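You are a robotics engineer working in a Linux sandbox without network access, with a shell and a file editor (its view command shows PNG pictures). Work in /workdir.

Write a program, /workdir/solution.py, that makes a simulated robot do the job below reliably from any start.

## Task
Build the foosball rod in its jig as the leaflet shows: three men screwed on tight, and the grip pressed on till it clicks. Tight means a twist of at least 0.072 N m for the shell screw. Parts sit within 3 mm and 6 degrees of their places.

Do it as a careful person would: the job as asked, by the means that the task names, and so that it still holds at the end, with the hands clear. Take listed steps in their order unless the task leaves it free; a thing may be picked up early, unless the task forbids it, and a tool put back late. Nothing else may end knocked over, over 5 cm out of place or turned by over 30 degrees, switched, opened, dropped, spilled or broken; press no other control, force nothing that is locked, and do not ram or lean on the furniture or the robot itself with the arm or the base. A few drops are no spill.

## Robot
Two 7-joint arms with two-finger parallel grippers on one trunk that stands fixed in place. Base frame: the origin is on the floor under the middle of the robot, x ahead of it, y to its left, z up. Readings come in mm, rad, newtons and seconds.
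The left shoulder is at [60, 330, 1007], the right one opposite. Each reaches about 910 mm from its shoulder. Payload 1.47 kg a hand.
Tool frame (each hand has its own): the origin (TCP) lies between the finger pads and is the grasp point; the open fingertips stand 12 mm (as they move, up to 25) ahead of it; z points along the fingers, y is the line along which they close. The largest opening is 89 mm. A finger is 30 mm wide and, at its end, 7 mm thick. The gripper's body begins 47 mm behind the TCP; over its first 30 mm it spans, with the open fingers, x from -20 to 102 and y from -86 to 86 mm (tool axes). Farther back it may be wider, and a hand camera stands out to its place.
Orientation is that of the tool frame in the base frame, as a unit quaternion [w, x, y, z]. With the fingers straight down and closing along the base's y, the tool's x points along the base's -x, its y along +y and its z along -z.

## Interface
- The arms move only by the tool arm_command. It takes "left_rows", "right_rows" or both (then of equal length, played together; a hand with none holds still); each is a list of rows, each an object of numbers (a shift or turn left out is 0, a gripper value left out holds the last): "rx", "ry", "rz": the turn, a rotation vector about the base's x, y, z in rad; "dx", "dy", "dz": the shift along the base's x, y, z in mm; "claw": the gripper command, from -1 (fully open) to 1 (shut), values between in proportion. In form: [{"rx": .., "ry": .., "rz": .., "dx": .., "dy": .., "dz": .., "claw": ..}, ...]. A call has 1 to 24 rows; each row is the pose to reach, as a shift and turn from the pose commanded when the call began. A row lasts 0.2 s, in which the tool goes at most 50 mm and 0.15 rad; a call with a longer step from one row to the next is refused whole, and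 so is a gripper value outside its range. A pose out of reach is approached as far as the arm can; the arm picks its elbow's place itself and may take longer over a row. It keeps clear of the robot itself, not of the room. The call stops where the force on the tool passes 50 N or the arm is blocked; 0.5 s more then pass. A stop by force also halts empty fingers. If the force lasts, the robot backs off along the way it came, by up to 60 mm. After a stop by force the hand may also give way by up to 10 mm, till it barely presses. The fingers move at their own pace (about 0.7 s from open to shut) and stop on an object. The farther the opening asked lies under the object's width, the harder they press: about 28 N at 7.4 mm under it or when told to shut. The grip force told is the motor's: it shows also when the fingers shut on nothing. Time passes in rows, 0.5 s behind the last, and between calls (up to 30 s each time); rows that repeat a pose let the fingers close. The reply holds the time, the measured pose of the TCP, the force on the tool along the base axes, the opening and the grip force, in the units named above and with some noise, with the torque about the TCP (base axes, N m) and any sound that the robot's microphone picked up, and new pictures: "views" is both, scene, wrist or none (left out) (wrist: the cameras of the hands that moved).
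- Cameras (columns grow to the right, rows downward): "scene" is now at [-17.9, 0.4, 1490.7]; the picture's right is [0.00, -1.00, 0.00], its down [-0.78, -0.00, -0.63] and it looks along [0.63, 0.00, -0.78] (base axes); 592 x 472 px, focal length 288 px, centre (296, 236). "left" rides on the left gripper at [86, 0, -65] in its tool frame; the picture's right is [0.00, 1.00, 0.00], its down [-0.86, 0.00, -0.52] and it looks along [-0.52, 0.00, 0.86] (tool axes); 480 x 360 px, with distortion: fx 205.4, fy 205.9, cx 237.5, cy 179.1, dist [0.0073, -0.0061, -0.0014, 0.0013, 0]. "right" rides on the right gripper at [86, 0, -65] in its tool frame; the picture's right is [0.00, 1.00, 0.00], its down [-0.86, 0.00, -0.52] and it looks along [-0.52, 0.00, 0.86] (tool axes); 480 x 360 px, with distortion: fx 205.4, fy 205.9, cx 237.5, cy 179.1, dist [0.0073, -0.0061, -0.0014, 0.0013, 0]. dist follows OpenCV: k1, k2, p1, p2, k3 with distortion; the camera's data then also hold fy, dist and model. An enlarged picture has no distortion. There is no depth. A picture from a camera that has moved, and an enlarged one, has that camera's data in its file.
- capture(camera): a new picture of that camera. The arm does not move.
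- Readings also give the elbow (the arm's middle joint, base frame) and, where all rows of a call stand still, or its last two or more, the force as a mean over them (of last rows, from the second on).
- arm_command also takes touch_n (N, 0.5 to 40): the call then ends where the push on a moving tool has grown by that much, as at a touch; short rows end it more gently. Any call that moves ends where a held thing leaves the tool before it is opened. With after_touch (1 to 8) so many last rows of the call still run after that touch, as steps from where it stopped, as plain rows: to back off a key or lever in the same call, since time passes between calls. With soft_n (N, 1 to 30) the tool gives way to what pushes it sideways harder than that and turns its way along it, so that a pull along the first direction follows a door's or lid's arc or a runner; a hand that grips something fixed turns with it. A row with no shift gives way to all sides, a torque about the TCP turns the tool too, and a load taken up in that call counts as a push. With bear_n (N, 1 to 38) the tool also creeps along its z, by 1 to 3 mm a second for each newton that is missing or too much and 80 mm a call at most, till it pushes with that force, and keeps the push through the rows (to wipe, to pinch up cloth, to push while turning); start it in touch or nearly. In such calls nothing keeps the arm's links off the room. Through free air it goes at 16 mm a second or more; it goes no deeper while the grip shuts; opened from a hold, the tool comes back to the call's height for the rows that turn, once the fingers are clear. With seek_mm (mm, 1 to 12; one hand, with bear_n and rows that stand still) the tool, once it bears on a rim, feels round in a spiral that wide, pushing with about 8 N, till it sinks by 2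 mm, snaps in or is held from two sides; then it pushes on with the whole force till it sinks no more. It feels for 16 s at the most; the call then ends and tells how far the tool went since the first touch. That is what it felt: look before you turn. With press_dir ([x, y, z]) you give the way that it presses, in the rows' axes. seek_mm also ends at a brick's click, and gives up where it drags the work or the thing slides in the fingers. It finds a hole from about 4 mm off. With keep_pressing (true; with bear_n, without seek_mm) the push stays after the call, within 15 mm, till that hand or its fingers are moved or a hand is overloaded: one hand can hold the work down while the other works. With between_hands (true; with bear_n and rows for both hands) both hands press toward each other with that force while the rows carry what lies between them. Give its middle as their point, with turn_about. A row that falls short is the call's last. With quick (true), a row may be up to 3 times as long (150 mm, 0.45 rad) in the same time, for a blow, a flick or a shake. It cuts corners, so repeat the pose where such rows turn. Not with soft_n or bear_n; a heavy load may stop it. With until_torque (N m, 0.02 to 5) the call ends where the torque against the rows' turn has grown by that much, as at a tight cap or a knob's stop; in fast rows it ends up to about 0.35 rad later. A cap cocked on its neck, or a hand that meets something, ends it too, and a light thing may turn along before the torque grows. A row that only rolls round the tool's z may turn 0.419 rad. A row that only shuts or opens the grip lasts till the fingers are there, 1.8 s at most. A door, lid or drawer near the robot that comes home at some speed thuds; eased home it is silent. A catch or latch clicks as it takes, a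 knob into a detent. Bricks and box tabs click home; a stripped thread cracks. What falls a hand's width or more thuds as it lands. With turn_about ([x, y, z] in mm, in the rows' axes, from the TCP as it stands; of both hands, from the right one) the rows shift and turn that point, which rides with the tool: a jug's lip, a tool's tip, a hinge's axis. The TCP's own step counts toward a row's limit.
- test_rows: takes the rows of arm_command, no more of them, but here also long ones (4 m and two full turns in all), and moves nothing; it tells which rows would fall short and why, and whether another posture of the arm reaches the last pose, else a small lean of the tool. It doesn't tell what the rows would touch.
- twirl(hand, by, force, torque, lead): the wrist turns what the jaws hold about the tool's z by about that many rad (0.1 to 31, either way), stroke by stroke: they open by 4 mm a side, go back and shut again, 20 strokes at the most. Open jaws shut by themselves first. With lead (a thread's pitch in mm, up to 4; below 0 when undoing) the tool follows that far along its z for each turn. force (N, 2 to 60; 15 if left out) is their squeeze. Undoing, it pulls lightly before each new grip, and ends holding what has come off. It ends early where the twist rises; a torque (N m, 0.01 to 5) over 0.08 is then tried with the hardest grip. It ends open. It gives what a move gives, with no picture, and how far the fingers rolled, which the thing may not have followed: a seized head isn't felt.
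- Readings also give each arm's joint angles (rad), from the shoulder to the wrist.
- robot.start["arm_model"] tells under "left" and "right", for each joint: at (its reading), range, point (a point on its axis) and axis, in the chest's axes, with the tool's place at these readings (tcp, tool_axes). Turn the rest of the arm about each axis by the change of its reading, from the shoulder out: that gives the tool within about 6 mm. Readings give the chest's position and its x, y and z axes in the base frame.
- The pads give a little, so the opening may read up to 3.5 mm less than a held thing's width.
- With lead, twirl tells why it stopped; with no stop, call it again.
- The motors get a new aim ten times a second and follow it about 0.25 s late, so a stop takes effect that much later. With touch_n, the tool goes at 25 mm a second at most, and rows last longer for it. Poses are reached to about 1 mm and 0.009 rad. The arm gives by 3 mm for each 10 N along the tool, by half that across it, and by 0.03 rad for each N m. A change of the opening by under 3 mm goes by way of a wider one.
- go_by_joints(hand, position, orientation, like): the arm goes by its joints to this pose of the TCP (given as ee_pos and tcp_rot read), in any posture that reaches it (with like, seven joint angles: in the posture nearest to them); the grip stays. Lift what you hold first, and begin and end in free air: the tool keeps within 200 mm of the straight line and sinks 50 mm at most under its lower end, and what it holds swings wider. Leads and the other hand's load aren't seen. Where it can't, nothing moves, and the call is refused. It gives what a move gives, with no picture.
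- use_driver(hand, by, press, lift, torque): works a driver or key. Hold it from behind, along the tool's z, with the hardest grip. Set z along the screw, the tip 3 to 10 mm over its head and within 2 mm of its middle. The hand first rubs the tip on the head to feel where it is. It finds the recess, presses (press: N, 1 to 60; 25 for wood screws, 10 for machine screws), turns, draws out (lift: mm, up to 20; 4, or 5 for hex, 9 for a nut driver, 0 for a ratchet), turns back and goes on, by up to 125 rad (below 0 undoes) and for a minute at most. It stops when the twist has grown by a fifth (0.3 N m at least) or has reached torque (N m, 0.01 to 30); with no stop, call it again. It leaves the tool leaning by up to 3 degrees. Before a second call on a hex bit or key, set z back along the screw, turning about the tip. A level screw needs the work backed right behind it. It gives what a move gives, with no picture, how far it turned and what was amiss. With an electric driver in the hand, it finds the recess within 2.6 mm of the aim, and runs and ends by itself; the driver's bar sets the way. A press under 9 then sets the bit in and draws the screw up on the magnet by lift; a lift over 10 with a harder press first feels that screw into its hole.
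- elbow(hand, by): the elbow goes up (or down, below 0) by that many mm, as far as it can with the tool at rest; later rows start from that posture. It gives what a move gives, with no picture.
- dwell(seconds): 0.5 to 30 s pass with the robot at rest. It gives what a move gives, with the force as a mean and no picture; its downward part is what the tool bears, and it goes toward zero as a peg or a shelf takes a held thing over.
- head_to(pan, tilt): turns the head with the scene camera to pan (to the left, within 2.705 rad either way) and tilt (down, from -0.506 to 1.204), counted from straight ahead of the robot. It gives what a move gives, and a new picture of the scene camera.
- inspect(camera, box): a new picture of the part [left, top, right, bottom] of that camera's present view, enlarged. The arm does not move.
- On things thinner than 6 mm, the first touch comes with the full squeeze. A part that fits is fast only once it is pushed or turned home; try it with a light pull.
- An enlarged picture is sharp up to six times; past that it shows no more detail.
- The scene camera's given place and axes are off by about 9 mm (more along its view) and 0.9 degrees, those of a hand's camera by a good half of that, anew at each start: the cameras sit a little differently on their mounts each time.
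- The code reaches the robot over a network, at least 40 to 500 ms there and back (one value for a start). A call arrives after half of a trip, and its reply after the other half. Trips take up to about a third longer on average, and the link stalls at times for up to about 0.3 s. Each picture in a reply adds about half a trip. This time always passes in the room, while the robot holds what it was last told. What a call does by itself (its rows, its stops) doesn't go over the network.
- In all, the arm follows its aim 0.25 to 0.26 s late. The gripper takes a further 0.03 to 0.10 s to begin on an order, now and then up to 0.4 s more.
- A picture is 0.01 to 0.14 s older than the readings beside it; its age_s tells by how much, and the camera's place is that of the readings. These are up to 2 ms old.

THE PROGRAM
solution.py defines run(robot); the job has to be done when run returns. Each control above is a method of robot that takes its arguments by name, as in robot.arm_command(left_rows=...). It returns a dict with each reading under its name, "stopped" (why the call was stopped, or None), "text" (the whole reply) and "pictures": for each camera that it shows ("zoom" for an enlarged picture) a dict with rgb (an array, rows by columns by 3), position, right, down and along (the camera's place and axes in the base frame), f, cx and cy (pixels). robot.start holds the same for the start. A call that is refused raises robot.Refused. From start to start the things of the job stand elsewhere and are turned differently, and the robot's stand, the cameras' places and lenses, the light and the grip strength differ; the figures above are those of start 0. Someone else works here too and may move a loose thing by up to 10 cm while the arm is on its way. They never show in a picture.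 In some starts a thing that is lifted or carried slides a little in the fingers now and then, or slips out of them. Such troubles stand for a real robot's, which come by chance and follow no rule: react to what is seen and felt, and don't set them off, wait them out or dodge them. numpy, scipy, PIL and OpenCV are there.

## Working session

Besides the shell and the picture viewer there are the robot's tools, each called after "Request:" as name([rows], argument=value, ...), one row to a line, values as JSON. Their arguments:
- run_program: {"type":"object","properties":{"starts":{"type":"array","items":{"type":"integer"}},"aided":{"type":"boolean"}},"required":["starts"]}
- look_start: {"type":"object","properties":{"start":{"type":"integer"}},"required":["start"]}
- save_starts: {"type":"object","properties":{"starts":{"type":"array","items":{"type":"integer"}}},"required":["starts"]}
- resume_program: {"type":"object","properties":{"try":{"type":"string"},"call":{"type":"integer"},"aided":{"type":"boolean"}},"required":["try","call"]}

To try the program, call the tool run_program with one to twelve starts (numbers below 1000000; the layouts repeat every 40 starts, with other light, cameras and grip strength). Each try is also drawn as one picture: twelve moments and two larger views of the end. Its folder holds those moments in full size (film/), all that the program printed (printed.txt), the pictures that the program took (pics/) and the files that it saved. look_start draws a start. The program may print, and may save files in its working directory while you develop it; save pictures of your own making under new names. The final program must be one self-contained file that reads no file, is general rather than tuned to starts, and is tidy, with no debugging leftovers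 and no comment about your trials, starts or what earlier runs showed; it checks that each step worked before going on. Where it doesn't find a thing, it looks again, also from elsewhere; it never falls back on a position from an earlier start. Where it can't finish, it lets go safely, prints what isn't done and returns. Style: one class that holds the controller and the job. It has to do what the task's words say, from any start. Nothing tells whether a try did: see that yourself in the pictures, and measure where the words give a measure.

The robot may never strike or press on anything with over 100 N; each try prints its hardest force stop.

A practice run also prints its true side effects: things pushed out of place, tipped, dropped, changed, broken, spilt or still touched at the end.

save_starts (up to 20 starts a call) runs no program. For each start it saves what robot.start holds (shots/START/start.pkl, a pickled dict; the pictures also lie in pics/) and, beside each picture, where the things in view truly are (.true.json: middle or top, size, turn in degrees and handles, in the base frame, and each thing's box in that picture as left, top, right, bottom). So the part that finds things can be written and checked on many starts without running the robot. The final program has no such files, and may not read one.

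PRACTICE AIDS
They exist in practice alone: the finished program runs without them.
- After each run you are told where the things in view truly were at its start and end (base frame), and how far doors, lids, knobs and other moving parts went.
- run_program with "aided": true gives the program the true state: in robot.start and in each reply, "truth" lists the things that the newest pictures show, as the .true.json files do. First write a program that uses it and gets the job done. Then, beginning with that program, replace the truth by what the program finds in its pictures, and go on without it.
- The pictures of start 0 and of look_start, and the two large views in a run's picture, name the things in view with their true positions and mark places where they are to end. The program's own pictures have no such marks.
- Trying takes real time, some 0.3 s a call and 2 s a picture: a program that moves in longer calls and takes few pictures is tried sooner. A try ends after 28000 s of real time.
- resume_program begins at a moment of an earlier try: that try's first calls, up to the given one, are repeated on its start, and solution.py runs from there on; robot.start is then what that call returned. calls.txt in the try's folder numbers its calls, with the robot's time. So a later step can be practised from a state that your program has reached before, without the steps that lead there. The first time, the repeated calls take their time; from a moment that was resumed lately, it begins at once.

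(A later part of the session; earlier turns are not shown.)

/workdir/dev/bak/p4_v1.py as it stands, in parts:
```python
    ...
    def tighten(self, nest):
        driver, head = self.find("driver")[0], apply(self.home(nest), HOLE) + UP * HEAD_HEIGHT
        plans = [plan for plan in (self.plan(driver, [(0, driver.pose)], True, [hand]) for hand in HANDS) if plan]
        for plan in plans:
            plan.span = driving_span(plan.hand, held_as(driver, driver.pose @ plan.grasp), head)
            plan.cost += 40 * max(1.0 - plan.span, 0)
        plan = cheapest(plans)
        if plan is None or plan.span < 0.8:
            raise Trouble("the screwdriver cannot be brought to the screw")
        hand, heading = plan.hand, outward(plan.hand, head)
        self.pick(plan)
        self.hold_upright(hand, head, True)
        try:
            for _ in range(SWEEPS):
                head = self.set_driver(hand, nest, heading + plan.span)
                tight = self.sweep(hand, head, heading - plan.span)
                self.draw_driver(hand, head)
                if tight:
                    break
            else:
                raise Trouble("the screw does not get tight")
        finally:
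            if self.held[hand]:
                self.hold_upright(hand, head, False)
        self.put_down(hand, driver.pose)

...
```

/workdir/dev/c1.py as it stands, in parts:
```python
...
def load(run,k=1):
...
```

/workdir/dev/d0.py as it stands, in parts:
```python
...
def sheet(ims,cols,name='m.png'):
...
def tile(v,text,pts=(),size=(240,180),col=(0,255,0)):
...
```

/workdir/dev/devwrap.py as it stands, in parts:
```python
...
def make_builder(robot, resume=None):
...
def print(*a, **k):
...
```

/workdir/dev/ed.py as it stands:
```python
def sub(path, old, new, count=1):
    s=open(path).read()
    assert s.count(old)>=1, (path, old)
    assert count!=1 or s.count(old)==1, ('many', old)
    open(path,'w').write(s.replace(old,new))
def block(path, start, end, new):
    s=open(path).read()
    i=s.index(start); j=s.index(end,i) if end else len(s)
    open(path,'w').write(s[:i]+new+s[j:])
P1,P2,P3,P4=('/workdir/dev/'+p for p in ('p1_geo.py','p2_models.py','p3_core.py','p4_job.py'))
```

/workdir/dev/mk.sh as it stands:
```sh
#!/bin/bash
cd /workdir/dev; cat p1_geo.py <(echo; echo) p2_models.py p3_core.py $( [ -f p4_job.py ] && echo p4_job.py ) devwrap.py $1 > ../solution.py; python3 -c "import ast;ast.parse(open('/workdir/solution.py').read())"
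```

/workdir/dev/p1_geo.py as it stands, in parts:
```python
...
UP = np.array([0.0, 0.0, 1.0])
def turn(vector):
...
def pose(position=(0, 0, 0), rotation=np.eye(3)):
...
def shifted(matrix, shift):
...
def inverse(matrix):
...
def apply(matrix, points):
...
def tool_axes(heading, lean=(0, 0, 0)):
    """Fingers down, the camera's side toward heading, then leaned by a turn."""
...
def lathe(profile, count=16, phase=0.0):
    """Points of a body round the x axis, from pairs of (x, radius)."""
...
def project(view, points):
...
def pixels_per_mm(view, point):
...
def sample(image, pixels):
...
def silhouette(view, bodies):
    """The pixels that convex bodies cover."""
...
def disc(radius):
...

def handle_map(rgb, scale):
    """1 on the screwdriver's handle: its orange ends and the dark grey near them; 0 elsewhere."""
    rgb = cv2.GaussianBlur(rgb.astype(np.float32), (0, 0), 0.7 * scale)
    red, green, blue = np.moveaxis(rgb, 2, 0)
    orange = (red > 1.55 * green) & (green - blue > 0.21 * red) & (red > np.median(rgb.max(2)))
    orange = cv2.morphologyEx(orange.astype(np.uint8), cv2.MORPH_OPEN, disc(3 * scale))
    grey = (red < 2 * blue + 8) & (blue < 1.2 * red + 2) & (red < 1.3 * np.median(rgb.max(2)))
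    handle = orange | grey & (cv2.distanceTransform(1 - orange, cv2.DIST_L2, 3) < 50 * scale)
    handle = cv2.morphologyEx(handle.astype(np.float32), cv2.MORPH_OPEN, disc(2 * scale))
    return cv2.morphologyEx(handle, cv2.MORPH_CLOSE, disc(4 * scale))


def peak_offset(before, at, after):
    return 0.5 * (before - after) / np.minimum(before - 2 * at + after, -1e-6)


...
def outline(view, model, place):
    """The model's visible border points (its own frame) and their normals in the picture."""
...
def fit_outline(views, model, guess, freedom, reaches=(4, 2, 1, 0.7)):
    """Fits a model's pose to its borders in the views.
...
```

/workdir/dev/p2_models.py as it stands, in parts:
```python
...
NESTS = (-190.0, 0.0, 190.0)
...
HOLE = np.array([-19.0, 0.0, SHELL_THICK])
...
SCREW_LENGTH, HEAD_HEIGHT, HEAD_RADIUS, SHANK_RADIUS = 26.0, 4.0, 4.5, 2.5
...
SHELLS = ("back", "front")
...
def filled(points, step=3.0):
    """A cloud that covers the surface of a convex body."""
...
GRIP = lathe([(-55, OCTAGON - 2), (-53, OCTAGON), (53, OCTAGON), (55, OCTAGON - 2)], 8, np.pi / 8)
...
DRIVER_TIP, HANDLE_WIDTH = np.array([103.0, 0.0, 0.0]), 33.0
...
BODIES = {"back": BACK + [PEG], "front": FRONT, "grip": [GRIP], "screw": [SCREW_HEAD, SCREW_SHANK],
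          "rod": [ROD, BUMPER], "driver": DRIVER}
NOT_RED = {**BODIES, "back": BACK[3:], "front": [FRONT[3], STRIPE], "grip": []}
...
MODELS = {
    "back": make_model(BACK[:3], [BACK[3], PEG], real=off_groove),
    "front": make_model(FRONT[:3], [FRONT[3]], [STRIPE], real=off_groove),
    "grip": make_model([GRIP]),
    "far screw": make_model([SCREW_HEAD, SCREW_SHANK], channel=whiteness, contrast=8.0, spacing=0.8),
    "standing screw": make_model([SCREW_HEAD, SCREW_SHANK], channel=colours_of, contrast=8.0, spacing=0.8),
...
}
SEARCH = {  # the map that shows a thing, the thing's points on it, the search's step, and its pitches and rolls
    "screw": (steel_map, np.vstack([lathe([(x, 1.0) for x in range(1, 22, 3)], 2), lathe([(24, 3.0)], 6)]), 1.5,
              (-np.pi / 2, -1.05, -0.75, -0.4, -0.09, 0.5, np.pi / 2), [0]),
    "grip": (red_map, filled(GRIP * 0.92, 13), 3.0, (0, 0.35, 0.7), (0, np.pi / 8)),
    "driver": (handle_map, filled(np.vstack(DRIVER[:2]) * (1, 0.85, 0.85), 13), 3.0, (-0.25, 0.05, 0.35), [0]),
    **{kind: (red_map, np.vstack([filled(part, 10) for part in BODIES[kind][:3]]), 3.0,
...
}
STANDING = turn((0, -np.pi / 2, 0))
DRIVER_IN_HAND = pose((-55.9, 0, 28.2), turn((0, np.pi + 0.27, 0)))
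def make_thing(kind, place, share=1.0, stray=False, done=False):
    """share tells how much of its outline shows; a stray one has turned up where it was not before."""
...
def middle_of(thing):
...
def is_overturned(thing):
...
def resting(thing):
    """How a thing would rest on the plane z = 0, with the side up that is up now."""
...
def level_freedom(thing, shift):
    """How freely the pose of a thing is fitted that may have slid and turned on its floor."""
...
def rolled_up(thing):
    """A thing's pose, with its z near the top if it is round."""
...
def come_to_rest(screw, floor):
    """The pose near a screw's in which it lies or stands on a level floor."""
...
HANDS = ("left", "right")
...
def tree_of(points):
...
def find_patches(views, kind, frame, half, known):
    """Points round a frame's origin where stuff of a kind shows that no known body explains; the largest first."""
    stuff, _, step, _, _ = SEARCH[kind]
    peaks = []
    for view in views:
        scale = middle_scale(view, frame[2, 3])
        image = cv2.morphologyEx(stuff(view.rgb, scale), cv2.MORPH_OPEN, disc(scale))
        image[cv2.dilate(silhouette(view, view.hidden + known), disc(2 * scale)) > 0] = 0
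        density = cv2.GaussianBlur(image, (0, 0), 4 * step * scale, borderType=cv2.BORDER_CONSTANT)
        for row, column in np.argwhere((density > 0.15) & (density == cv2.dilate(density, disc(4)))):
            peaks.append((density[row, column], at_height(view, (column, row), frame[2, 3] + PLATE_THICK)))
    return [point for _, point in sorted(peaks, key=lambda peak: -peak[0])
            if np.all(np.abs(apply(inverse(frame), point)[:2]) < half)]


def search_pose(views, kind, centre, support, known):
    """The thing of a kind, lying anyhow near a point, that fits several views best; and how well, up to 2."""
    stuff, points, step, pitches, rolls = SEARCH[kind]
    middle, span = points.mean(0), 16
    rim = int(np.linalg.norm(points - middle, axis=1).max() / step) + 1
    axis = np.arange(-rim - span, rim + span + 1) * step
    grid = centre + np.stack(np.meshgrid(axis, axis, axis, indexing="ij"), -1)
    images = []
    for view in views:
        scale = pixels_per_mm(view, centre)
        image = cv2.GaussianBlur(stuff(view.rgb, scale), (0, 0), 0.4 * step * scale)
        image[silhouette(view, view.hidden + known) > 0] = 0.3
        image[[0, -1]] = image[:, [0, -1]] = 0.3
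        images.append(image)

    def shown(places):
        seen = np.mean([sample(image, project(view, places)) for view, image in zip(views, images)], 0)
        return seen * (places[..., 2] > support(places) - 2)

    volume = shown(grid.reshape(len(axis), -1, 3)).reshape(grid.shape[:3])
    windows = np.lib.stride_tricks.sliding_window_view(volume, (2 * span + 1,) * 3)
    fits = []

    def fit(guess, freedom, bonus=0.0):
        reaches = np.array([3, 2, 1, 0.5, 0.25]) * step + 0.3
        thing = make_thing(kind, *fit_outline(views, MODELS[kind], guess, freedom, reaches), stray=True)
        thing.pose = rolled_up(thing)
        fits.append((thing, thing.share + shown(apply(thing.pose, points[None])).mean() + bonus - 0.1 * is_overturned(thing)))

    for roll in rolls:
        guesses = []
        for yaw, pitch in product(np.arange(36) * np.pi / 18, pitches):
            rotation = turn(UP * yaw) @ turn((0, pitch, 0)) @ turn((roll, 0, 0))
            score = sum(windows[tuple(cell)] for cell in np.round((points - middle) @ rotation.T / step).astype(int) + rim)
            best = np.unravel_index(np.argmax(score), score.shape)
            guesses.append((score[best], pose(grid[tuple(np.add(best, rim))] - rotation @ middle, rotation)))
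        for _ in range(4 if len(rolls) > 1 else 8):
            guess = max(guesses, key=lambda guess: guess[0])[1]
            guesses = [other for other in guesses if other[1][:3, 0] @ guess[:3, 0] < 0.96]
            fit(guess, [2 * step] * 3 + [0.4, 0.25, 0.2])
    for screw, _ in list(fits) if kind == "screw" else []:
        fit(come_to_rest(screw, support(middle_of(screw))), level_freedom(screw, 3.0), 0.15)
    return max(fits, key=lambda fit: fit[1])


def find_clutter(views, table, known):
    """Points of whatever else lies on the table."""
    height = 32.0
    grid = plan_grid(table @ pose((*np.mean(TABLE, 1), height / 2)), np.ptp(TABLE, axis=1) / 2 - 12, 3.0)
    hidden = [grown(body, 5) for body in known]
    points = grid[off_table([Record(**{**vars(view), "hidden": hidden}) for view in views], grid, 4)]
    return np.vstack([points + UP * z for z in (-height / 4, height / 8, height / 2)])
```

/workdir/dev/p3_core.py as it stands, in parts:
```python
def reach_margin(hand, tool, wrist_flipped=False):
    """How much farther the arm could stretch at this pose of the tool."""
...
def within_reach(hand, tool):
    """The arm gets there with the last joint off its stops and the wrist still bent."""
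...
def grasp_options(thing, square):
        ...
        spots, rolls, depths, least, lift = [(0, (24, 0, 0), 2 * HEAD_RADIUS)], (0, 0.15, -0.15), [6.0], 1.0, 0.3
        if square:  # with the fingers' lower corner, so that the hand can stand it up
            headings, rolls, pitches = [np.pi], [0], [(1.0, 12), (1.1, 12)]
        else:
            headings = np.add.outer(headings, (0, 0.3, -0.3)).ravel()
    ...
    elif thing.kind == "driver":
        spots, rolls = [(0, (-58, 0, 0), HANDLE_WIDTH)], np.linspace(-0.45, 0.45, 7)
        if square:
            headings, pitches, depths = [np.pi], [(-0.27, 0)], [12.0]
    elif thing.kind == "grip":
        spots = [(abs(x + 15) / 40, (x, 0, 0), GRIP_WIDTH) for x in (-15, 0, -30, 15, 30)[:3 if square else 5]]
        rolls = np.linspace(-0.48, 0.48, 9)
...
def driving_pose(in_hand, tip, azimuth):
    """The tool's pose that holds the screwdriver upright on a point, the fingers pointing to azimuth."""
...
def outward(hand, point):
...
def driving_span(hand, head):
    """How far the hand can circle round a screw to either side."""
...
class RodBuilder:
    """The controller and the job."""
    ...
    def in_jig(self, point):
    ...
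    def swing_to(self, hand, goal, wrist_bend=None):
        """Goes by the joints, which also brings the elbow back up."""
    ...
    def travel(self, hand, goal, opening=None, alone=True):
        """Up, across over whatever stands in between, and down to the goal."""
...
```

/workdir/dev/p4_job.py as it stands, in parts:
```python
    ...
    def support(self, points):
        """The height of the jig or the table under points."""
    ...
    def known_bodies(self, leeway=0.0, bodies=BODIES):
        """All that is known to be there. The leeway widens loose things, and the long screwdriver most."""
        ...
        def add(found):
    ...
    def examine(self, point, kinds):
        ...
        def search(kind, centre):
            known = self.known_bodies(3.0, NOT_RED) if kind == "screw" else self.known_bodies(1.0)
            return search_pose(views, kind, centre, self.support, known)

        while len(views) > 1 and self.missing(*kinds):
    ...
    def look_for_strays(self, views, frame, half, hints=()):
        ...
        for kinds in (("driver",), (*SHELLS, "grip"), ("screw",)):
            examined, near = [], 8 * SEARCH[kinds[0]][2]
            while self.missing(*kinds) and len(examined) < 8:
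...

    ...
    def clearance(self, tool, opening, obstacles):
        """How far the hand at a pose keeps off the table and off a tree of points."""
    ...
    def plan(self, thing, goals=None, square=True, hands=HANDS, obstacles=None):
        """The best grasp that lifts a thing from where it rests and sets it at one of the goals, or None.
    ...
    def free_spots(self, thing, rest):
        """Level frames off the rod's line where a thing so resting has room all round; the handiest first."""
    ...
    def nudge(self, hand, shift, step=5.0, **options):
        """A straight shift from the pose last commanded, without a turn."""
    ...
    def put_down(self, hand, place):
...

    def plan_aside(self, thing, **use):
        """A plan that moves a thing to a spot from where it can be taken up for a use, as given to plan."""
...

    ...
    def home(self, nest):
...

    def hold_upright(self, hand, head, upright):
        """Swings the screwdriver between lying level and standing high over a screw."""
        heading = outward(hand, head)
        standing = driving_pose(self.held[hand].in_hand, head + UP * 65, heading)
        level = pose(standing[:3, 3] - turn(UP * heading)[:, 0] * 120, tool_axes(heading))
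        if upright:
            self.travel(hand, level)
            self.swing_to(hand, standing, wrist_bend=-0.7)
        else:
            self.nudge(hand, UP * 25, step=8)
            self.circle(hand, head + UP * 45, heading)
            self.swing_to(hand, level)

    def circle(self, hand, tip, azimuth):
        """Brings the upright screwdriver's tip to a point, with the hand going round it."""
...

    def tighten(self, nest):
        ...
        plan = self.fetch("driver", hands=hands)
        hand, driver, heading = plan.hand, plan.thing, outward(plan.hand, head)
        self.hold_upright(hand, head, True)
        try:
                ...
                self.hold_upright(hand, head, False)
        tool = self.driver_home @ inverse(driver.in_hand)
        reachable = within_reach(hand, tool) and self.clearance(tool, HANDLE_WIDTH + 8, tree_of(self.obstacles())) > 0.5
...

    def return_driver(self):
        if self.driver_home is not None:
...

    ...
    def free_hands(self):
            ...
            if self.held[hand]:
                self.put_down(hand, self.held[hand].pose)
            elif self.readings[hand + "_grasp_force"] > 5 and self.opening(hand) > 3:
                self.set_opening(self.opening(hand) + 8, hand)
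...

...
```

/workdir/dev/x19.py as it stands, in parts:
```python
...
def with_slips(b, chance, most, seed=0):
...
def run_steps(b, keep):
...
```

View /workdir/dev/m.png

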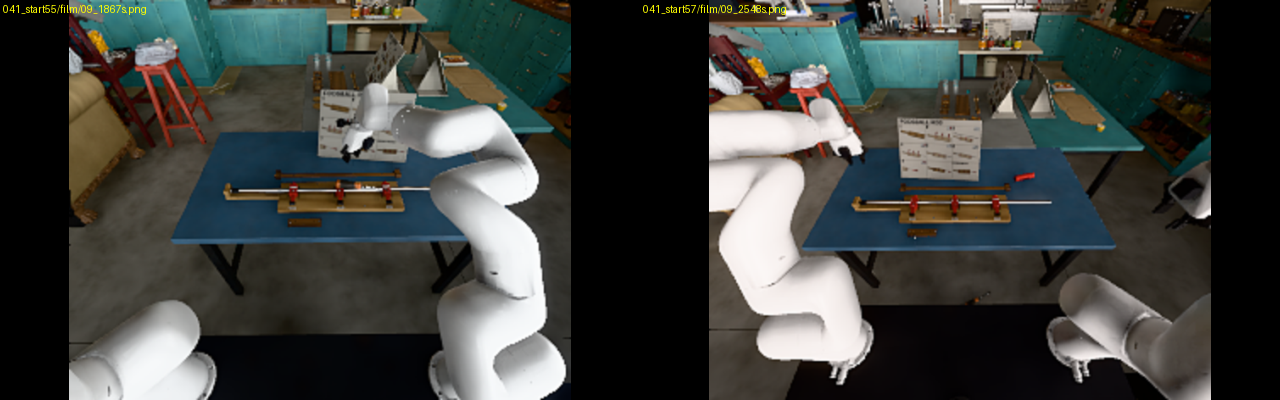

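```bash
cd /workdir/dev; mkdir -p bak/s3; cp p?_*.py bak/s3/; cat > e14.py <<'E'
from ed import *
block(P1,'def handle_map','def peak_offset','''def orange_map(rgb, scale):
    """1 on the orange ends of the screwdriver's handle; 0 elsewhere."""
    rgb = cv2.GaussianBlur(rgb.astype(np.float32), (0, 0), 0.7 * scale)
    red, green, blue = np.moveaxis(rgb, 2, 0)
    orange = (red > 1.55 * green) & (green - blue > 0.21 * red) & (red > 0.8 * np.median(rgb.max(2)))
    orange = cv2.morphologyEx(orange.astype(np.float32), cv2.MORPH_OPEN, disc(2 * scale))
    return cv2.morphologyEx(orange, cv2.MORPH_CLOSE, disc(4 * scale))


def rubber_map(rgb, scale):
    """1 on the dark grey between the orange ends of the screwdriver's handle; 0 elsewhere."""
    near = cv2.distanceTransform((orange_map(rgb, scale) == 0).astype(np.uint8), cv2.DIST_L2, 3) < 50 * scale
    rgb = cv2.GaussianBlur(rgb.astype(np.float32), (0, 0), 0.7 * scale)
    red, _, blue = np.moveaxis(rgb, 2, 0)
    grey = near & (red < 2 * blue + 8) & (blue < 1.2 * red + 2) & (red < 1.3 * np.median(rgb.max(2)))
    grey = cv2.morphologyEx(grey.astype(np.float32), cv2.MORPH_OPEN, disc(2 * scale))
    return cv2.morphologyEx(grey, cv2.MORPH_CLOSE, disc(4 * scale))


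''')
block(P2,'SEARCH = {','STANDING =','''SEARCH = {  # the maps that show a thing, each with the thing's points on it; the search's step, pitches and rolls
    "screw": ([(steel_map, np.vstack([lathe([(x, 1.0) for x in range(1, 22, 3)], 2), lathe([(24, 3.0)], 6)]))],
              1.5, (-np.pi / 2, -1.05, -0.75, -0.4, -0.09, 0.5, np.pi / 2), [0]),
    "grip": ([(red_map, filled(GRIP * 0.92, 13))], 3.0, (0, 0.35, 0.7), (0, np.pi / 8)),
    "driver": ([(orange_map, lathe([(-97, 7), (-92, 10)], 6)), (orange_map, lathe([(-14, 8), (-7, 8)], 6)),
                (rubber_map, lathe([(x, 11) for x in (-72, -58, -44)], 6))], 3.5, (-0.45, -0.2, 0.05, 0.3), [0]),
    **{kind: ([(red_map, np.vstack([filled(part, 10) for part in BODIES[kind][:3]]))],
              3.0, (-0.35, 0, 0.35), np.arange(4) * np.pi / 2) for kind in SHELLS},
}
''')
sub(P2,'''    stuff, _, step, _, _ = SEARCH[kind]
''','''    layers, step, _, _ = SEARCH[kind]
''')
sub(P2,'''        image = cv2.morphologyEx(stuff(view.rgb, scale), cv2.MORPH_OPEN, disc(scale))
''','''        image = np.max([stuff(view.rgb, scale) for stuff, _ in layers], 0)
        image = cv2.morphologyEx(image, cv2.MORPH_OPEN, disc(scale))
''')
block(P2,'def search_pose','def find_clutter','''def search_pose(views, kind, centre, support, known):
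    """The thing of a kind, lying anyhow near a point, that fits several views best; and how well, up to 2."""
    layers, step, pitches, rolls = SEARCH[kind]
    cloud, span = np.vstack([points for _, points in layers]), 16
    middle = cloud.mean(0)
    rim = int(np.linalg.norm(cloud - middle, axis=1).max() / step) + 1
    axis = np.arange(-rim - span, rim + span + 1) * step
    grid = centre + np.stack(np.meshgrid(axis, axis, axis, indexing="ij"), -1)
    images, fits = {stuff: [] for stuff, _ in layers}, []
    for stuff, view in product(images, views):
        scale = pixels_per_mm(view, centre)
        image = cv2.GaussianBlur(stuff(view.rgb, scale), (0, 0), 0.4 * step * scale)
        image[silhouette(view, view.hidden + known) > 0] = 0.3
        image[[0, -1]] = image[:, [0, -1]] = 0.3
        images[stuff].append(image)

    def shown(stuff, places):
        seen = np.mean([sample(image, project(view, places)) for view, image in zip(views, images[stuff])], 0)
        return seen * (places[..., 2] > support(places) - 2)

    def fit(guess, freedom, bonus=0.0):
        reaches = np.array([3, 2, 1, 0.5, 0.25]) * step + 0.3
        thing = make_thing(kind, *fit_outline(views, MODELS[kind], guess, freedom, reaches), stray=True)
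        thing.pose = rolled_up(thing)
        match = np.mean([shown(stuff, apply(thing.pose, points[None])).mean() for stuff, points in layers])
        fits.append((thing, thing.share + match + bonus - 0.1 * is_overturned(thing)))

    volumes = {stuff: sliding_window_view(shown(stuff, grid.reshape(len(axis), -1, 3)).reshape(grid.shape[:3]),
                                          (2 * span + 1,) * 3) for stuff in images}
    for roll in rolls:
        guesses = []
        for yaw, pitch in product(np.arange(36) * np.pi / 18, pitches):
            rotation, score = turn(UP * yaw) @ turn((0, pitch, 0)) @ turn((roll, 0, 0)), 1.0
            for stuff, points in layers:
                cells = np.round((points - middle) @ rotation.T / step).astype(int) + rim
                score = score * sum(volumes[stuff][tuple(cell)] for cell in cells)
            best = np.unravel_index(np.argmax(score), score.shape)
            guesses.append((score[best], pose(grid[tuple(np.add(best, rim))] - rotation @ middle, rotation)))
        for _ in range(4 if len(rolls) > 1 else 8):
            guess = max(guesses, key=lambda guess: guess[0])[1]
            guesses = [other for other in guesses if other[1][:3, 0] @ guess[:3, 0] < 0.96]
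            fit(guess, [2 * step] * 3 + [0.4, 0.25, 0.2])
    for screw, _ in list(fits) if kind == "screw" else []:
        fit(come_to_rest(screw, support(middle_of(screw))), level_freedom(screw, 3.0), 0.15)
    return max(fits, key=lambda fit: fit[1])


''')
sub(P4,'8 * SEARCH[kinds[0]][2]','8 * SEARCH[kinds[0]][1]')
E
python3 e14.py; head -14 p1_geo.py; cat d0.py | head -12
```

```text
"""Builds the foosball rod: back shells, rod, front shells, screws, grip.

Lengths are in mm, angles in rad. A pose is a 4 x 4 matrix in the base frame.
"""
from functools import lru_cache, partial
from itertools import islice, product
from types import SimpleNamespace as Record

import cv2
import numpy as np
from scipy.optimize import least_squares
from scipy.spatial import ConvexHull, cKDTree
from scipy.spatial.transform import Rotation

from c1 import *
def data(kinds):
    out=[]
    for f in sorted(glob.glob('/workdir/runs/0*/data_*.pkl')):
        d=Record(**pickle.load(open(f,'rb')))
        if d.kind in kinds: d.tag=re.sub(r'.*/0(\d+)_start(\d+)/data_0(\d+).pkl',r'\2.\3',f); out.append(d)
    return out
def sheet(ims,cols,name='m.png'):
    ims=list(ims)
    while len(ims)%cols: ims.append(ims[0]*0)
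    cv2.imwrite('/workdir/dev/'+name,np.vstack([np.hstack(ims[i:i+cols]) for i in range(0,len(ims),cols)])[...,::-1])
def tile(v,text,pts=(),size=(240,180),col=(0,255,0)):
```

```bash
cd /workdir/dev; sed -i 's/^import numpy as np$/import numpy as np\nfrom numpy.lib.stride_tricks import sliding_window_view/' p1_geo.py; head -8 c1.py; cat > d15.py <<'E'
from d1 import *
import time
ims=[]
for f in sorted(glob.glob('/workdir/runs/041_*/search_*driver.pkl')):
    views,kind,centre,jig,known=pickle.load(open(f,'rb')); b=RodBuilder.__new__(RodBuilder); b.jig=jig
    n=int(f[-15:-11]); first=int(sorted(glob.glob(f[:-22]+'search_*driver.pkl'))[0][-15:-11])
    if n>first+(420 if 'start55' in f else 30): continue
    t0=time.time(); t,s=search_pose(views,kind,centre,b.support,known); t,s=search_pose(views,kind,middle_of(t),b.support,known)
    print(f[-30:-10],b.in_jig(centre).round(),round(s,2),round(t.share,2),b.in_jig(middle_of(t)).round(1),t.pose[:3,0].round(2),round(time.time()-t0,1))
    if s>0.9 : ims+=[tile(v,f[-25:-11]+f' {s:.2f}',project(v,apply(t.pose,outline(v,MODELS[kind],t.pose)[0])) if 0 else apply(t.pose,outline(v,MODELS[kind],t.pose)[0])) for v in views[:2]]
sheet(ims,6)
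E
sed -n 11,20p d0.py; python3 d15.py
```

```text
import pickle,glob,re,sys
src=''.join(open(f'/workdir/dev/{p}.py').read() for p in ('p1_geo','p2_models','p3_core','p4_job'))
exec(src)
np.set_printoptions(suppress=True,precision=2,linewidth=200)
def load(run,k=1):
    cks=sorted(glob.glob(f'/workdir/runs/{run}/ck_*.pkl'),key=lambda f:int(re.search(r'ck_(\d+)',f)[1]))
    b=RodBuilder.__new__(RodBuilder); b.__dict__.update(pickle.load(open(cks[k],'rb'))); return b
if __name__=='__main__':
    cv2.imwrite('/workdir/dev/'+name,np.vstack([np.hstack(ims[i:i+cols]) for i in range(0,len(ims),cols)])[...,::-1])
def tile(v,text,pts=(),size=(240,180),col=(0,255,0)):
    im=cv2.resize(v.rgb,size,interpolation=cv2.INTER_AREA); s=size[0]/v.rgb.shape[1]
    for p in (project(v,pts) if len(pts) else []): cv2.circle(im,tuple(np.round(((p+.5)*s-.5)*16).astype(int)),6,col,-1,cv2.LINE_AA,4)
    cv2.putText(im,text,(2,12),0,0.4,(255,255,0),1); return im
if __name__=='__main__':
    D=data(sys.argv[1].split(','))
    sheet([tile(d.close[-1],f"{d.tag} {d.kind[0]} t{d.true['tilt']} z{int(d.true['centre'][2]-758)}") for d in D if d.close],7); print(len(D),[len(d.close) for d in D])
start54/search_0420_ [-223.  -44.   -7.] 1.52 0.78 [-167.7  -58.1   -3.7] [-0.23 -0.97 -0.07] 1.4
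start54/search_0427_ [128. 192.  10.] 0.52 0.15 [156.4 108.2  70.6] [-0.61  0.75  0.25] 1.4
start54/search_0435_ [119. 195.  -3.] 0.65 0.38 [ 27.3 242.8  77.4] [0.68 0.44 0.58] 1.3
start54/search_0443_ [-143.  116.   22.] 0.71 0.21 [-160.8  136.4   39.5] [ 0.86  0.4  -0.32] 1.3
start55/search_0401_ [-144. -128.   -4.] 1.67 0.92 [-143.9 -127.6   -3.6] [ 0.06  1.   -0.04] 1.4
start55/search_0547_ [-150.  -66.   -5.] 1.73 0.94 [-149.6  -65.6   -4.9] [-0.34 -0.94 -0.06] 1.4
start55/search_0676_ [ 101. -271.   42.] 0.52 0.19 [  82.  -281.9   20.4] [ 0.84  0.45 -0.29] 1.4
start55/search_0685_ [119. 193.  -5.] 0.7 0.37 [119.7 109.5 -10.1] [ 0.06  1.   -0.05] 1.3
start55/search_0694_ [ -3. -79.  28.] 1.22 0.79 [ -2.  -46.7  39.8] [-0.11 -0.99 -0.09] 1.4
start55/search_0707_ [ -0. -19.  33.] 1.21 0.75 [ -1.  -45.9  38.5] [-0.11 -0.98 -0.13] 1.5
start55/search_0716_ [119. 194.  -3.] 0.67 0.35 [117.4  68.9   7.3] [ 0.08  0.99 -0.12] 1.4
start55/search_0725_ [ -3. -81.  27.] 1.23 0.81 [ -1.9 -46.6  39.4] [-0.11 -0.99 -0.09] 1.5
start55/search_0737_ [115. 186.   0.] 0.65 0.27 [ 70.6 246.6   7.8] [-0.89  0.32  0.33] 1.5
start55/search_0745_ [114. 192.   4.] 0.57 0.22 [ 65.3 193.8 108.3] [-0.99 -0.04 -0.15] 1.5
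start55/search_0755_ [  41. -257.   31.] 0.56 0.25 [  92.9 -265.2   18.4] [ 0.98 -0.05  0.18] 1.6
start55/search_0777_ [-148.  143.   -6.] 0.63 0.19 [-166.8  166.1   14.2] [ 0.93  0.27 -0.24] 1.6
start55/search_0787_ [-147.  152.   -3.] 0.58 0.14 [-111.4  176.2   12.9] [-0.92 -0.38  0.09] 1.5
start55/search_0799_ [ -3. -78.  25.] 1.16 0.76 [ -2.8 -44.3  32.2] [-0.13 -0.96 -0.25] 1.6
start55/search_0807_ [ -4. -84.  24.] 1.26 0.73 [ -1.5 -46.9  40.2] [-0.12 -0.99 -0.11] 1.6
start56/search_0358_ [-198. -195.   15.] 1.58 0.9 [-179.  -188.3   -4.2] [ 0.08  1.   -0.05] 1.5
start56/search_0367_ [-213. -125.   13.] 1.49 0.82 [-178.6 -187.3   -3.4] [ 0.07  0.99 -0.08] 1.6
start56/search_0381_ [-193. -218.   12.] 1.56 0.9 [-178.8 -188.5   -3.9] [ 0.08  1.   -0.04] 1.6
start57/search_0462_ [-123.  -72.   -2.] 1.5 0.84 [-122.8  -78.6   -3.9] [-0.23  0.97 -0.04] 1.6
start57/search_0471_ [122. 180.   0.] 0.7 0.33 [119.3 130.2  -9.7] [ 0.04 -0.99  0.13] 1.5
start57/search_0481_ [-149.  112.   -3.] 0.65 0.21 [-161.5  112.1   39.9] [ 0.69  0.64 -0.33] 1.5
```

View /workdir/dev/m.png

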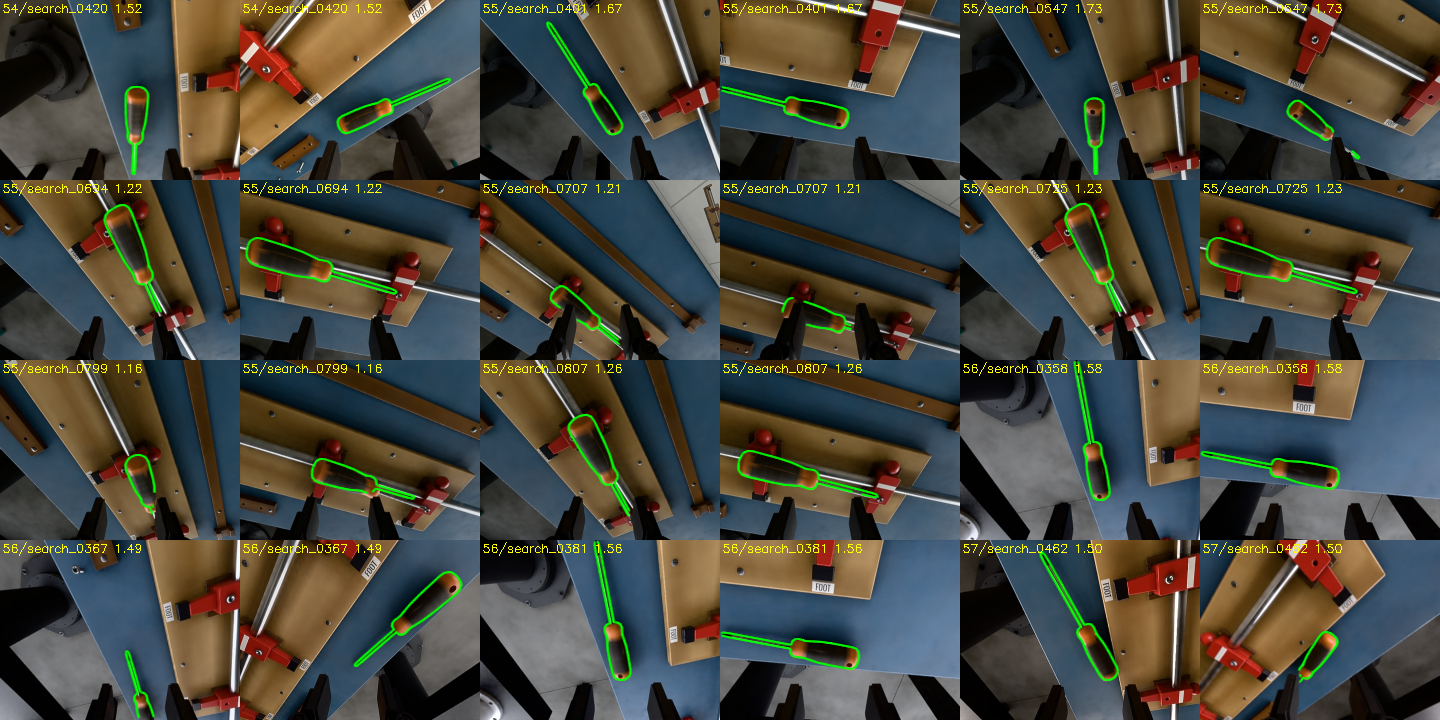

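```bash
cd /workdir/dev; cat > d16.py <<'E'
from c1 import *
seen=set()
for r in sorted(glob.glob('/workdir/runs/03[2-5]_*'))+sorted(glob.glob('/workdir/runs/04*')):
    try: b=load(r.split('/')[-1])
    except Exception as e: continue
    if b.jig is None: continue
    key=tuple(np.round(b.jig[:2,3]/20).astype(int))
    if key in seen: continue
    seen.add(key); out=[]
    for nest in NESTS:
        head=apply(b.home(nest),HOLE)+UP*HEAD_HEIGHT
        spans={h:driving_span(h,head) for h in HANDS}
        for h in [h for h in HANDS if spans[h]>min(max(spans.values()),1.0)-0.07]:
            hd=outward(h,head); st=driving_pose(DRIVER_IN_HAND,head+UP*65,hd)
            s=''
            for pitch in (0.35,0.45,0.55):
                p=pose(head+UP*170+turn(UP*hd)[:,0]*20,tool_axes(hd)@turn((0,pitch,0)))
                s+=f" {reach_margin(h,p):.0f}{'+' if within_reach(h,p) else '-'}"
            out.append(h[0]+s)
    print(b.jig[:3,3].round(),' | '.join(out))
print(st[:3,3]-head)
E
python3 d16.py
```

```text
[ 693. -129.  757.] r 134+ 158+ 181+ | r 104+ 128+ 150+ | l 81+ 104+ 126+
[693.  20. 758.] r 115+ 139+ 161+ | l 64+ 87+ 109+ | l 123+ 147+ 169+
[643. -80. 758.] r 179+ 203+ 226+ | r 132+ 156+ 178+ | l 142+ 166+ 189+
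[643. -30. 758.] r 172+ 196+ 219+ | r 111+ 134+ 157+ | l 158+ 182+ 205+
[593. -80. 758.] r 225+ 249+ 273+ | l 93+ 116+ 138+ | r 175+ 199+ 222+ | l 186+ 211+ 233+
[593. -29. 758.] r 217+ 241+ 265+ | l 122+ 145+ 168+ | r 152+ 176+ 198+ | l 203+ 227+ 250+
[543. -30. 758.] r 262+ 287+ 311+ | l 160+ 184+ 206+ | r 192+ 217+ 240+ | l 247+ 271+ 295+
[693. -80. 757.] r 132+ 156+ 179+ | r 88+ 112+ 134+ | l 98+ 122+ 144+
[593.  20. 758.] r 206+ 231+ 254+ | l 147+ 171+ 194+ | r 127+ 151+ 174+ | l 215+ 240+ 263+
[593. -31. 758.] r 218+ 243+ 266+ | l 121+ 145+ 167+ | r 152+ 176+ 199+ | l 202+ 226+ 249+
[ 643. -130.  758.] r 181+ 205+ 228+ | r 149+ 173+ 195+ | l 124+ 147+ 170+
[-11.06   5.3  229.4 ]
```

```bash
cd /workdir; for d in runs/0*; do if ! grep -q "^DROP" $d/log.txt 2>/dev/null && ! grep -q "class Slippy" $d/solution.py; then grep -h -E "slipped|shifted" $d/printed.txt | sed "s|^|$(basename $d) |"; fi; done | cut -c1-120; echo; for d in runs/0*; do grep -l "== the right front shell" $d/log.txt 2>/dev/null; done | wc -l;  grep -h "left the tool\|leaves the tool\|has left" runs/*/log.txt | cut -c1-260 | head -5
```

```text
010_start2     self.carry(hand, shifted(home, UP * 28 + aside))
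010_start2     self.go({hand: shifted(goal, UP * lifts[1])}, opening=opening, hold=1)
011_start2     self.carry(hand, shifted(home, UP * 28 + aside))
011_start2     self.go({hand: shifted(goal, UP * lifts[1])}, opening=opening, hold=1)
028_start2 tightening the middle screw: the screwdriver has shifted in the fingers
028_start2 inserting the left screw: the screw has shifted in the fingers
028_start2 inserting the left screw: the screw has shifted in the fingers
028_start4 inserting the middle screw: the screw has shifted in the fingers
028_start4 inserting the middle screw: the screw has shifted in the fingers
030_start2 tightening the middle screw: the screwdriver has shifted in the fingers
030_start2 tightening the middle screw: the screwdriver has shifted in the fingers
035_start13 tightening the middle screw: the screwdriver slipped out of the left hand
035_start13 the grip: the grip slipped out of the right hand
035_start13 the grip: the grip slipped out of the right hand
035_start14 tightening the left screw: the screwdriver has shifted in the fingers
035_start20 tightening the left screw: the screwdriver slipped out of the left hand
035_start20 inserting the right screw: the screw slipped out of the left hand

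38
   #319 t552   lx4 [524.6, 71.0, 812.3] F[-0.1, 0.0, 0.4] T[-0.03, 0.01, 0.01] w0.0 g21.0 STOP:stopped in row 1 (left hand): the held thing left the tool; the commanded pose is now the measured one 
   #452 t996   lx4 [523.4, 159.8, 812.4] F[-0.6, 0.8, 1.7] T[-0.01, 0.02, -0.03] w0.1 g21.8 STOP:stopped in row 2 (left hand): the held thing left the tool; the commanded pose is now the measured one 
   #453 t997   lx1 [523.7, 159.6, 821.9] F[0.7, 0.3, 0.4] T[0.0, 0.02, 0.02] w0.1 g20.9 STOP:stopped in row 1 (left hand): the held thing left the tool; the commanded pose is now the measured one 
   #640 t1417   rx1 [478.3, -432.6, 812.3] F[-0.2, -0.1, 0.7] T[0.02, -0.01, 0.01] w0.1 g19.5 STOP:stopped in row 1 (right hand): the held thing left the tool; the commanded pose is now the measured one 
   #666 t1458   rx4 [536.0, -544.3, 819.0] F[-0.2, -0.4, 0.3] T[-0.02, -0.02, -0.02] w0.1 g19.8 STOP:stopped in row 1 (right hand): the held thing left the tool; the commanded pose is now the measured one 
```

```bash
cd /workdir/dev; cat > e15.py <<'E'
from ed import *
block(P4,'    def hold_upright','    def circle','''    def hold_upright(self, hand, head, upright):
        """Swings the screwdriver, over the jig, between slanting and standing above a screw."""
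        heading = outward(hand, head)
        slanting = pose(head + turn(UP * heading) @ (20, 0, 170), tool_axes(heading) @ turn((0, 0.4, 0)))
        if upright:
            self.travel(hand, slanting)
            self.swing_to(hand, driving_pose(self.held[hand].in_hand, head + UP * 60, heading), wrist_bend=-0.7)
        else:
            self.nudge(hand, UP * 25, step=8)
            self.circle(hand, head + UP * 50, heading)
            self.swing_to(hand, slanting)

''')
sub(P4,'''        hand, driver, heading = plan.hand, plan.thing, outward(plan.hand, head)
''','''        hand, heading = plan.hand, outward(plan.hand, head)
''')
block(P4,'''        tool = self.driver_home @ inverse(driver.in_hand)''','''    def return_driver''','''        self.put_away(hand)

''')
sub(P4,'''    def plan_aside(self''','''    def put_away(self, hand):
        """Puts what a hand holds back in its place, or on a free spot if it has none within reach."""
        thing, obstacles = self.held[hand], tree_of(self.obstacles())
        places = [self.driver_home] * (thing.kind == "driver") + [thing.pose] * (not thing.stray)
        rest = resting(thing)

        def is_handy(place):
            tool = shifted(place @ inverse(thing.in_hand), UP * 1.5)
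            return within_reach(hand, tool) and self.clearance(tool, thing.gripped_width + 8, obstacles) > 0.5

        places = chain(places, (spot @ rest for spot in self.free_spots(thing, rest)))
        self.put_down(hand, next(filter(is_handy, places), thing.pose))

    def plan_aside(self''')
sub(P4,'''                self.put_down(hand, self.held[hand].pose)
''','''                self.put_away(hand)
''')
sub(P1,'import islice, product','import chain, islice, product')
sub(P4,'''            known = self.known_bodies(3.0, NOT_RED) if kind == "screw" else self.known_bodies(1.0)
            return search_pose(views, kind, centre, self.support, known)
''','''            known = self.known_bodies(3.0, NOT_RED) if kind == "screw" else self.known_bodies(1.0)
            return search_pose(views, kind, centre, self.support, [] if kind == "driver" else known)
''')
sub(P3,'''        spots, rolls = [(0, (-58, 0, 0), HANDLE_WIDTH)], np.linspace(-0.45, 0.45, 7)
        if square:
            headings, pitches, depths = [np.pi], [(-0.27, 0)], [12.0]
''','''        spots = [(abs(x + 58) / 10, (x, 0, 0), HANDLE_WIDTH) for x in (-58, -48, -75)[:1 if square else 3]]
        rolls = np.linspace(-0.45, 0.45, 7)
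        if square:
            headings, pitches, depths = [np.pi], [(-0.27, 0)], [12.0]
''')
E
python3 e15.py; python3 - <<'E'
s=open('/workdir/dev/slips.py').read()
open('/workdir/dev/x19.py','w').write(s+'''
ATTEMPTS = 4
def run(robot):
    b = make_builder(robot)
    with_slips(b, {'driver': 1.0, 'screw': 0.3}, 1, 3)
    run_steps(b, lambda n: True)
''')
E
./mk.sh x19.py
```

```text
(no output)
```

Request:
run_program(starts=[54,55,56,57], aided=true)

```text
start 54: the program ran to its end; ended at 2597 s after 1618 calls; force stops 0; side effects: none; picture: runs/042_start54/film.png
truly, at the start (base frame, mm): foosball man back shell middle [589.0, 344.0, 749.0], turned 8.0 degrees; foosball man front shell middle [559.0, -262.0, 746.0], turned -96.0 degrees; foosball man back shell middle [624.0, 548.0, 749.0], turned -114.0 degrees; foosball man front shell middle [570.0, -335.0, 746.0], turned 108.0 degrees; foosball man back shell middle [566.0, 448.0, 749.0], turned -86.0 degrees; foosball man front shell middle [662.0, -472.0, 746.0], turned -52.0 degrees; spare foosball rod middle [814.0, 20.0, 760.0], turned 180.0 degrees; shell screw middle [517.0, 35.0, 753.0], turned 103.0 degrees; shell screw middle [510.0, 273.0, 753.0], turned 12.0 degrees; shell screw middle [511.0, 179.0, 753.0], turned 100.0 degrees; rod grip middle [755.0, -379.0, 756.0], turned -24.0 degrees; cross screwdriver middle [556.0, -68.0, 755.0], turned 90.0 degrees
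truly, at the end (base frame, mm): foosball man back shell middle [675.0, -170.0, 767.0], turned -90.0 degrees; foosball man front shell middle [675.0, -169.0, 777.0], turned -90.0 degrees; foosball man back shell middle [675.0, 19.0, 767.0], turned -90.0 degrees; foosball man front shell middle [675.0, 211.0, 777.0], turned -90.0 degrees; foosball man back shell middle [675.0, 210.0, 767.0], turned -90.0 degrees; foosball man front shell middle [675.0, 19.0, 777.0], turned -89.0 degrees; spare foosball rod middle [693.0, 20.0, 771.0], turned 180.0 degrees; shell screw middle [591.0, 245.0, 743.0], turned 165.0 degrees; shell screw middle [674.0, 19.0, 775.0], turned 82.0 degrees; shell screw middle [674.0, 210.0, 775.0], turned 57.0 degrees; rod grip middle [755.0, -379.0, 756.0], turned -24.0 degrees
the screw slipped out of the left hand
starting the middle screw: the screw's head has not come down on the shell
starting the middle screw: the screw's head has not come down on the shell
starting the left screw: the screw could not be gripped where it lay
starting the left screw: the screw could not be gripped where it lay
the screw slipped out of the left hand
starting the left screw: no screw stands in the hole
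tightening the left screw: the screwdriver slipped out of the left hand
tightening the left screw: the screwdriver has shifted in the fingers
starting the right screw: no loose screw is to be seen
starting the right screw: no loose screw is to be seen
starting the right screw: no loose screw is to be seen
starting the right screw: no loose screw is to be seen
Not done: starting the right screw; tightening the right screw; putting the screwdriver back; the grip

start 55: the program ran to its end; ended at 1872 s after 849 calls; force stops 0; side effects: none; picture: runs/042_start55/film.png
truly, at the start (base frame, mm): foosball man back shell middle [589.0, 222.0, 749.0], turned -94.0 degrees; foosball man front shell middle [612.0, -368.0, 746.0], turned -97.0 degrees; foosball man back shell middle [575.0, 291.0, 749.0], turned -83.0 degrees; foosball man front shell middle [544.0, -449.0, 746.0], turned 90.0 degrees; foosball man back shell middle [567.0, 400.0, 749.0], turned 24.0 degrees; foosball man front shell middle [569.0, -537.0, 746.0], turned 131.0 degrees; spare foosball rod middle [814.0, -80.0, 760.0], turned 180.0 degrees; shell screw middle [515.0, 107.0, 753.0], turned 34.0 degrees; shell screw middle [501.0, 424.0, 753.0], turned 172.0 degrees; shell screw middle [512.0, -100.0, 753.0], turned 86.0 degrees; rod grip middle [669.0, -505.0, 756.0], turned -22.0 degrees; cross screwdriver middle [558.0, -172.0, 755.0], turned 86.0 degrees
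truly, at the end (base frame, mm): foosball man back shell middle [675.0, 110.0, 767.0], turned -90.0 degrees; foosball man front shell middle [675.0, -271.0, 777.0], turned -90.0 degrees; foosball man back shell middle [675.0, -80.0, 767.0], turned -90.0 degrees; foosball man front shell middle [675.0, 110.0, 777.0], turned -90.0 degrees; foosball man back shell middle [675.0, -270.0, 767.0], turned -90.0 degrees; foosball man front shell middle [675.0, -79.0, 777.0], turned -91.0 degrees; spare foosball rod middle [693.0, -80.0, 771.0], turned -180.0 degrees; shell screw middle [673.0, -270.0, 775.0], turned 126.0 degrees; shell screw middle [674.0, 110.0, 775.0], turned -109.0 degrees; shell screw middle [674.0, -80.0, 775.0], turned -121.0 degrees; rod grip middle [693.0, -525.0, 771.0], turned 178.0 degrees
the rod: the grip is not where it was
tightening the middle screw: the screwdriver slipped out of the right hand
tightening the left screw: the screwdriver slipped out of the right hand
tightening the right screw: the screwdriver slipped out of the right hand
The rod is built.

start 56: the program ran to its end; ended at 2086 s after 1119 calls; force stops 0; side effects: none; picture: runs/042_start56/film.png
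truly, at the start (base frame, mm): foosball man back shell middle [472.0, 228.0, 749.0], turned -74.0 degrees; foosball man front shell middle [475.0, -383.0, 746.0], turned -77.0 degrees; foosball man back shell middle [491.0, 427.0, 749.0], turned 97.0 degrees; foosball man front shell middle [448.0, -523.0, 746.0], turned -148.0 degrees; foosball man back shell middle [478.0, 303.0, 749.0], turned -89.0 degrees; foosball man front shell middle [622.0, -563.0, 746.0], turned -160.0 degrees; spare foosball rod middle [714.0, -80.0, 760.0], turned 180.0 degrees; shell screw middle [424.0, -47.0, 753.0], turned 161.0 degrees; shell screw middle [447.0, 131.0, 753.0], turned -123.0 degrees; shell screw middle [409.0, 5.0, 753.0], turned 90.0 degrees; rod grip middle [614.0, -421.0, 756.0], turned -26.0 degrees; cross screwdriver middle [421.0, -231.0, 755.0], turned 87.0 degrees
truly, at the end (base frame, mm): foosball man back shell middle [575.0, -81.0, 767.0], turned -90.0 degrees; foosball man front shell middle [576.0, -270.0, 777.0], turned -91.0 degrees; foosball man back shell middle [576.0, -270.0, 767.0], turned -90.0 degrees; foosball man front shell middle [575.0, -80.0, 777.0], turned -90.0 degrees; foosball man back shell middle [575.0, 110.0, 767.0], turned -90.0 degrees; foosball man front shell middle [576.0, 110.0, 777.0], turned -91.0 degrees; spare foosball rod middle [593.0, -80.0, 771.0], turned 180.0 degrees; shell screw middle [574.0, -81.0, 775.0], turned 144.0 degrees; shell screw middle [574.0, -270.0, 775.0], turned 35.0 degrees; shell screw middle [574.0, 110.0, 775.0], turned 40.0 degrees; rod grip middle [593.0, -525.0, 771.0], turned 179.0 degrees
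the middle back shell: the back shell slipped out of the left hand
tightening the middle screw: the screwdriver slipped out of the right hand
tightening the middle screw: the screwdriver slipped out of the right hand
tightening the left screw: the screwdriver slipped out of the right hand
tightening the left screw: the fingers did not get the screwdriver
tightening the left screw: the fingers did not get the screwdriver
the screw slipped out of the right hand
starting the right screw: no screw stands in the hole
starting the right screw: the screw could not be gripped where it lay
the screw slipped out of the right hand
starting the right screw: no screw stands in the hole
tightening the right screw: the screwdriver slipped out of the right hand
tightening the right screw: the screwdriver slipped out of the right hand
the grip: the grip slipped out of the right hand
The rod is built.

start 57: the program ran to its end; ended at 2561 s after 1235 calls; force stops 0; side effects: fr driver on the floor; picture: runs/042_start57/film.png
truly, at the start (base frame, mm): foosball man back shell middle [476.0, 292.0, 749.0], turned 120.0 degrees; foosball man front shell middle [518.0, -305.0, 746.0], turned -93.0 degrees; foosball man back shell middle [484.0, 392.0, 749.0], turned -106.0 degrees; foosball man front shell middle [572.0, -433.0, 746.0], turned 150.0 degrees; foosball man back shell middle [450.0, 517.0, 749.0], turned -60.0 degrees; foosball man front shell middle [429.0, -464.0, 746.0], turned -170.0 degrees; spare foosball rod middle [714.0, 20.0, 760.0], turned -180.0 degrees; shell screw middle [419.0, 187.0, 753.0], turned -169.0 degrees; shell screw middle [675.0, 168.0, 753.0], turned 114.0 degrees; shell screw middle [679.0, -72.0, 753.0],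 turned 115.0 degrees; rod grip middle [784.0, -352.0, 756.0], turned -5.0 degrees; cross screwdriver middle [445.0, -28.0, 755.0], turned 99.0 degrees
truly, at the end (base frame, mm): foosball man back shell middle [575.0, -170.0, 767.0], turned -90.0 degrees; foosball man front shell middle [575.0, -170.0, 777.0], turned -90.0 degrees; foosball man back shell middle [575.0, 20.0, 767.0], turned -90.0 degrees; foosball man front shell middle [575.0, 21.0, 777.0], turned -90.0 degrees; foosball man back shell middle [576.0, 210.0, 767.0], turned -90.0 degrees; foosball man front shell middle [576.0, 210.0, 777.0], turned -90.0 degrees; spare foosball rod middle [593.0, 20.0, 771.0], turned 180.0 degrees; shell screw middle [419.0, 187.0, 753.0], turned -169.0 degrees; shell screw middle [675.0, 168.0, 753.0], turned 114.0 degrees; shell screw middle [574.0, 20.0, 775.0], turned 140.0 degrees; rod grip middle [784.0, -352.0, 756.0], turned -5.0 degrees
the middle back shell: the back shell slipped out of the left hand
the screw slipped out of the right hand
tightening the middle screw: the screwdriver slipped out of the left hand
tightening the middle screw: no loose screwdriver is to be seen
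tightening the middle screw: no loose screwdriver is to be seen
tightening the middle screw: no loose screwdriver is to be seen
Not done: tightening the middle screw; starting the left screw; tightening the left screw; starting the right screw; tightening the right screw; putting the screwdriver back; the grip
```

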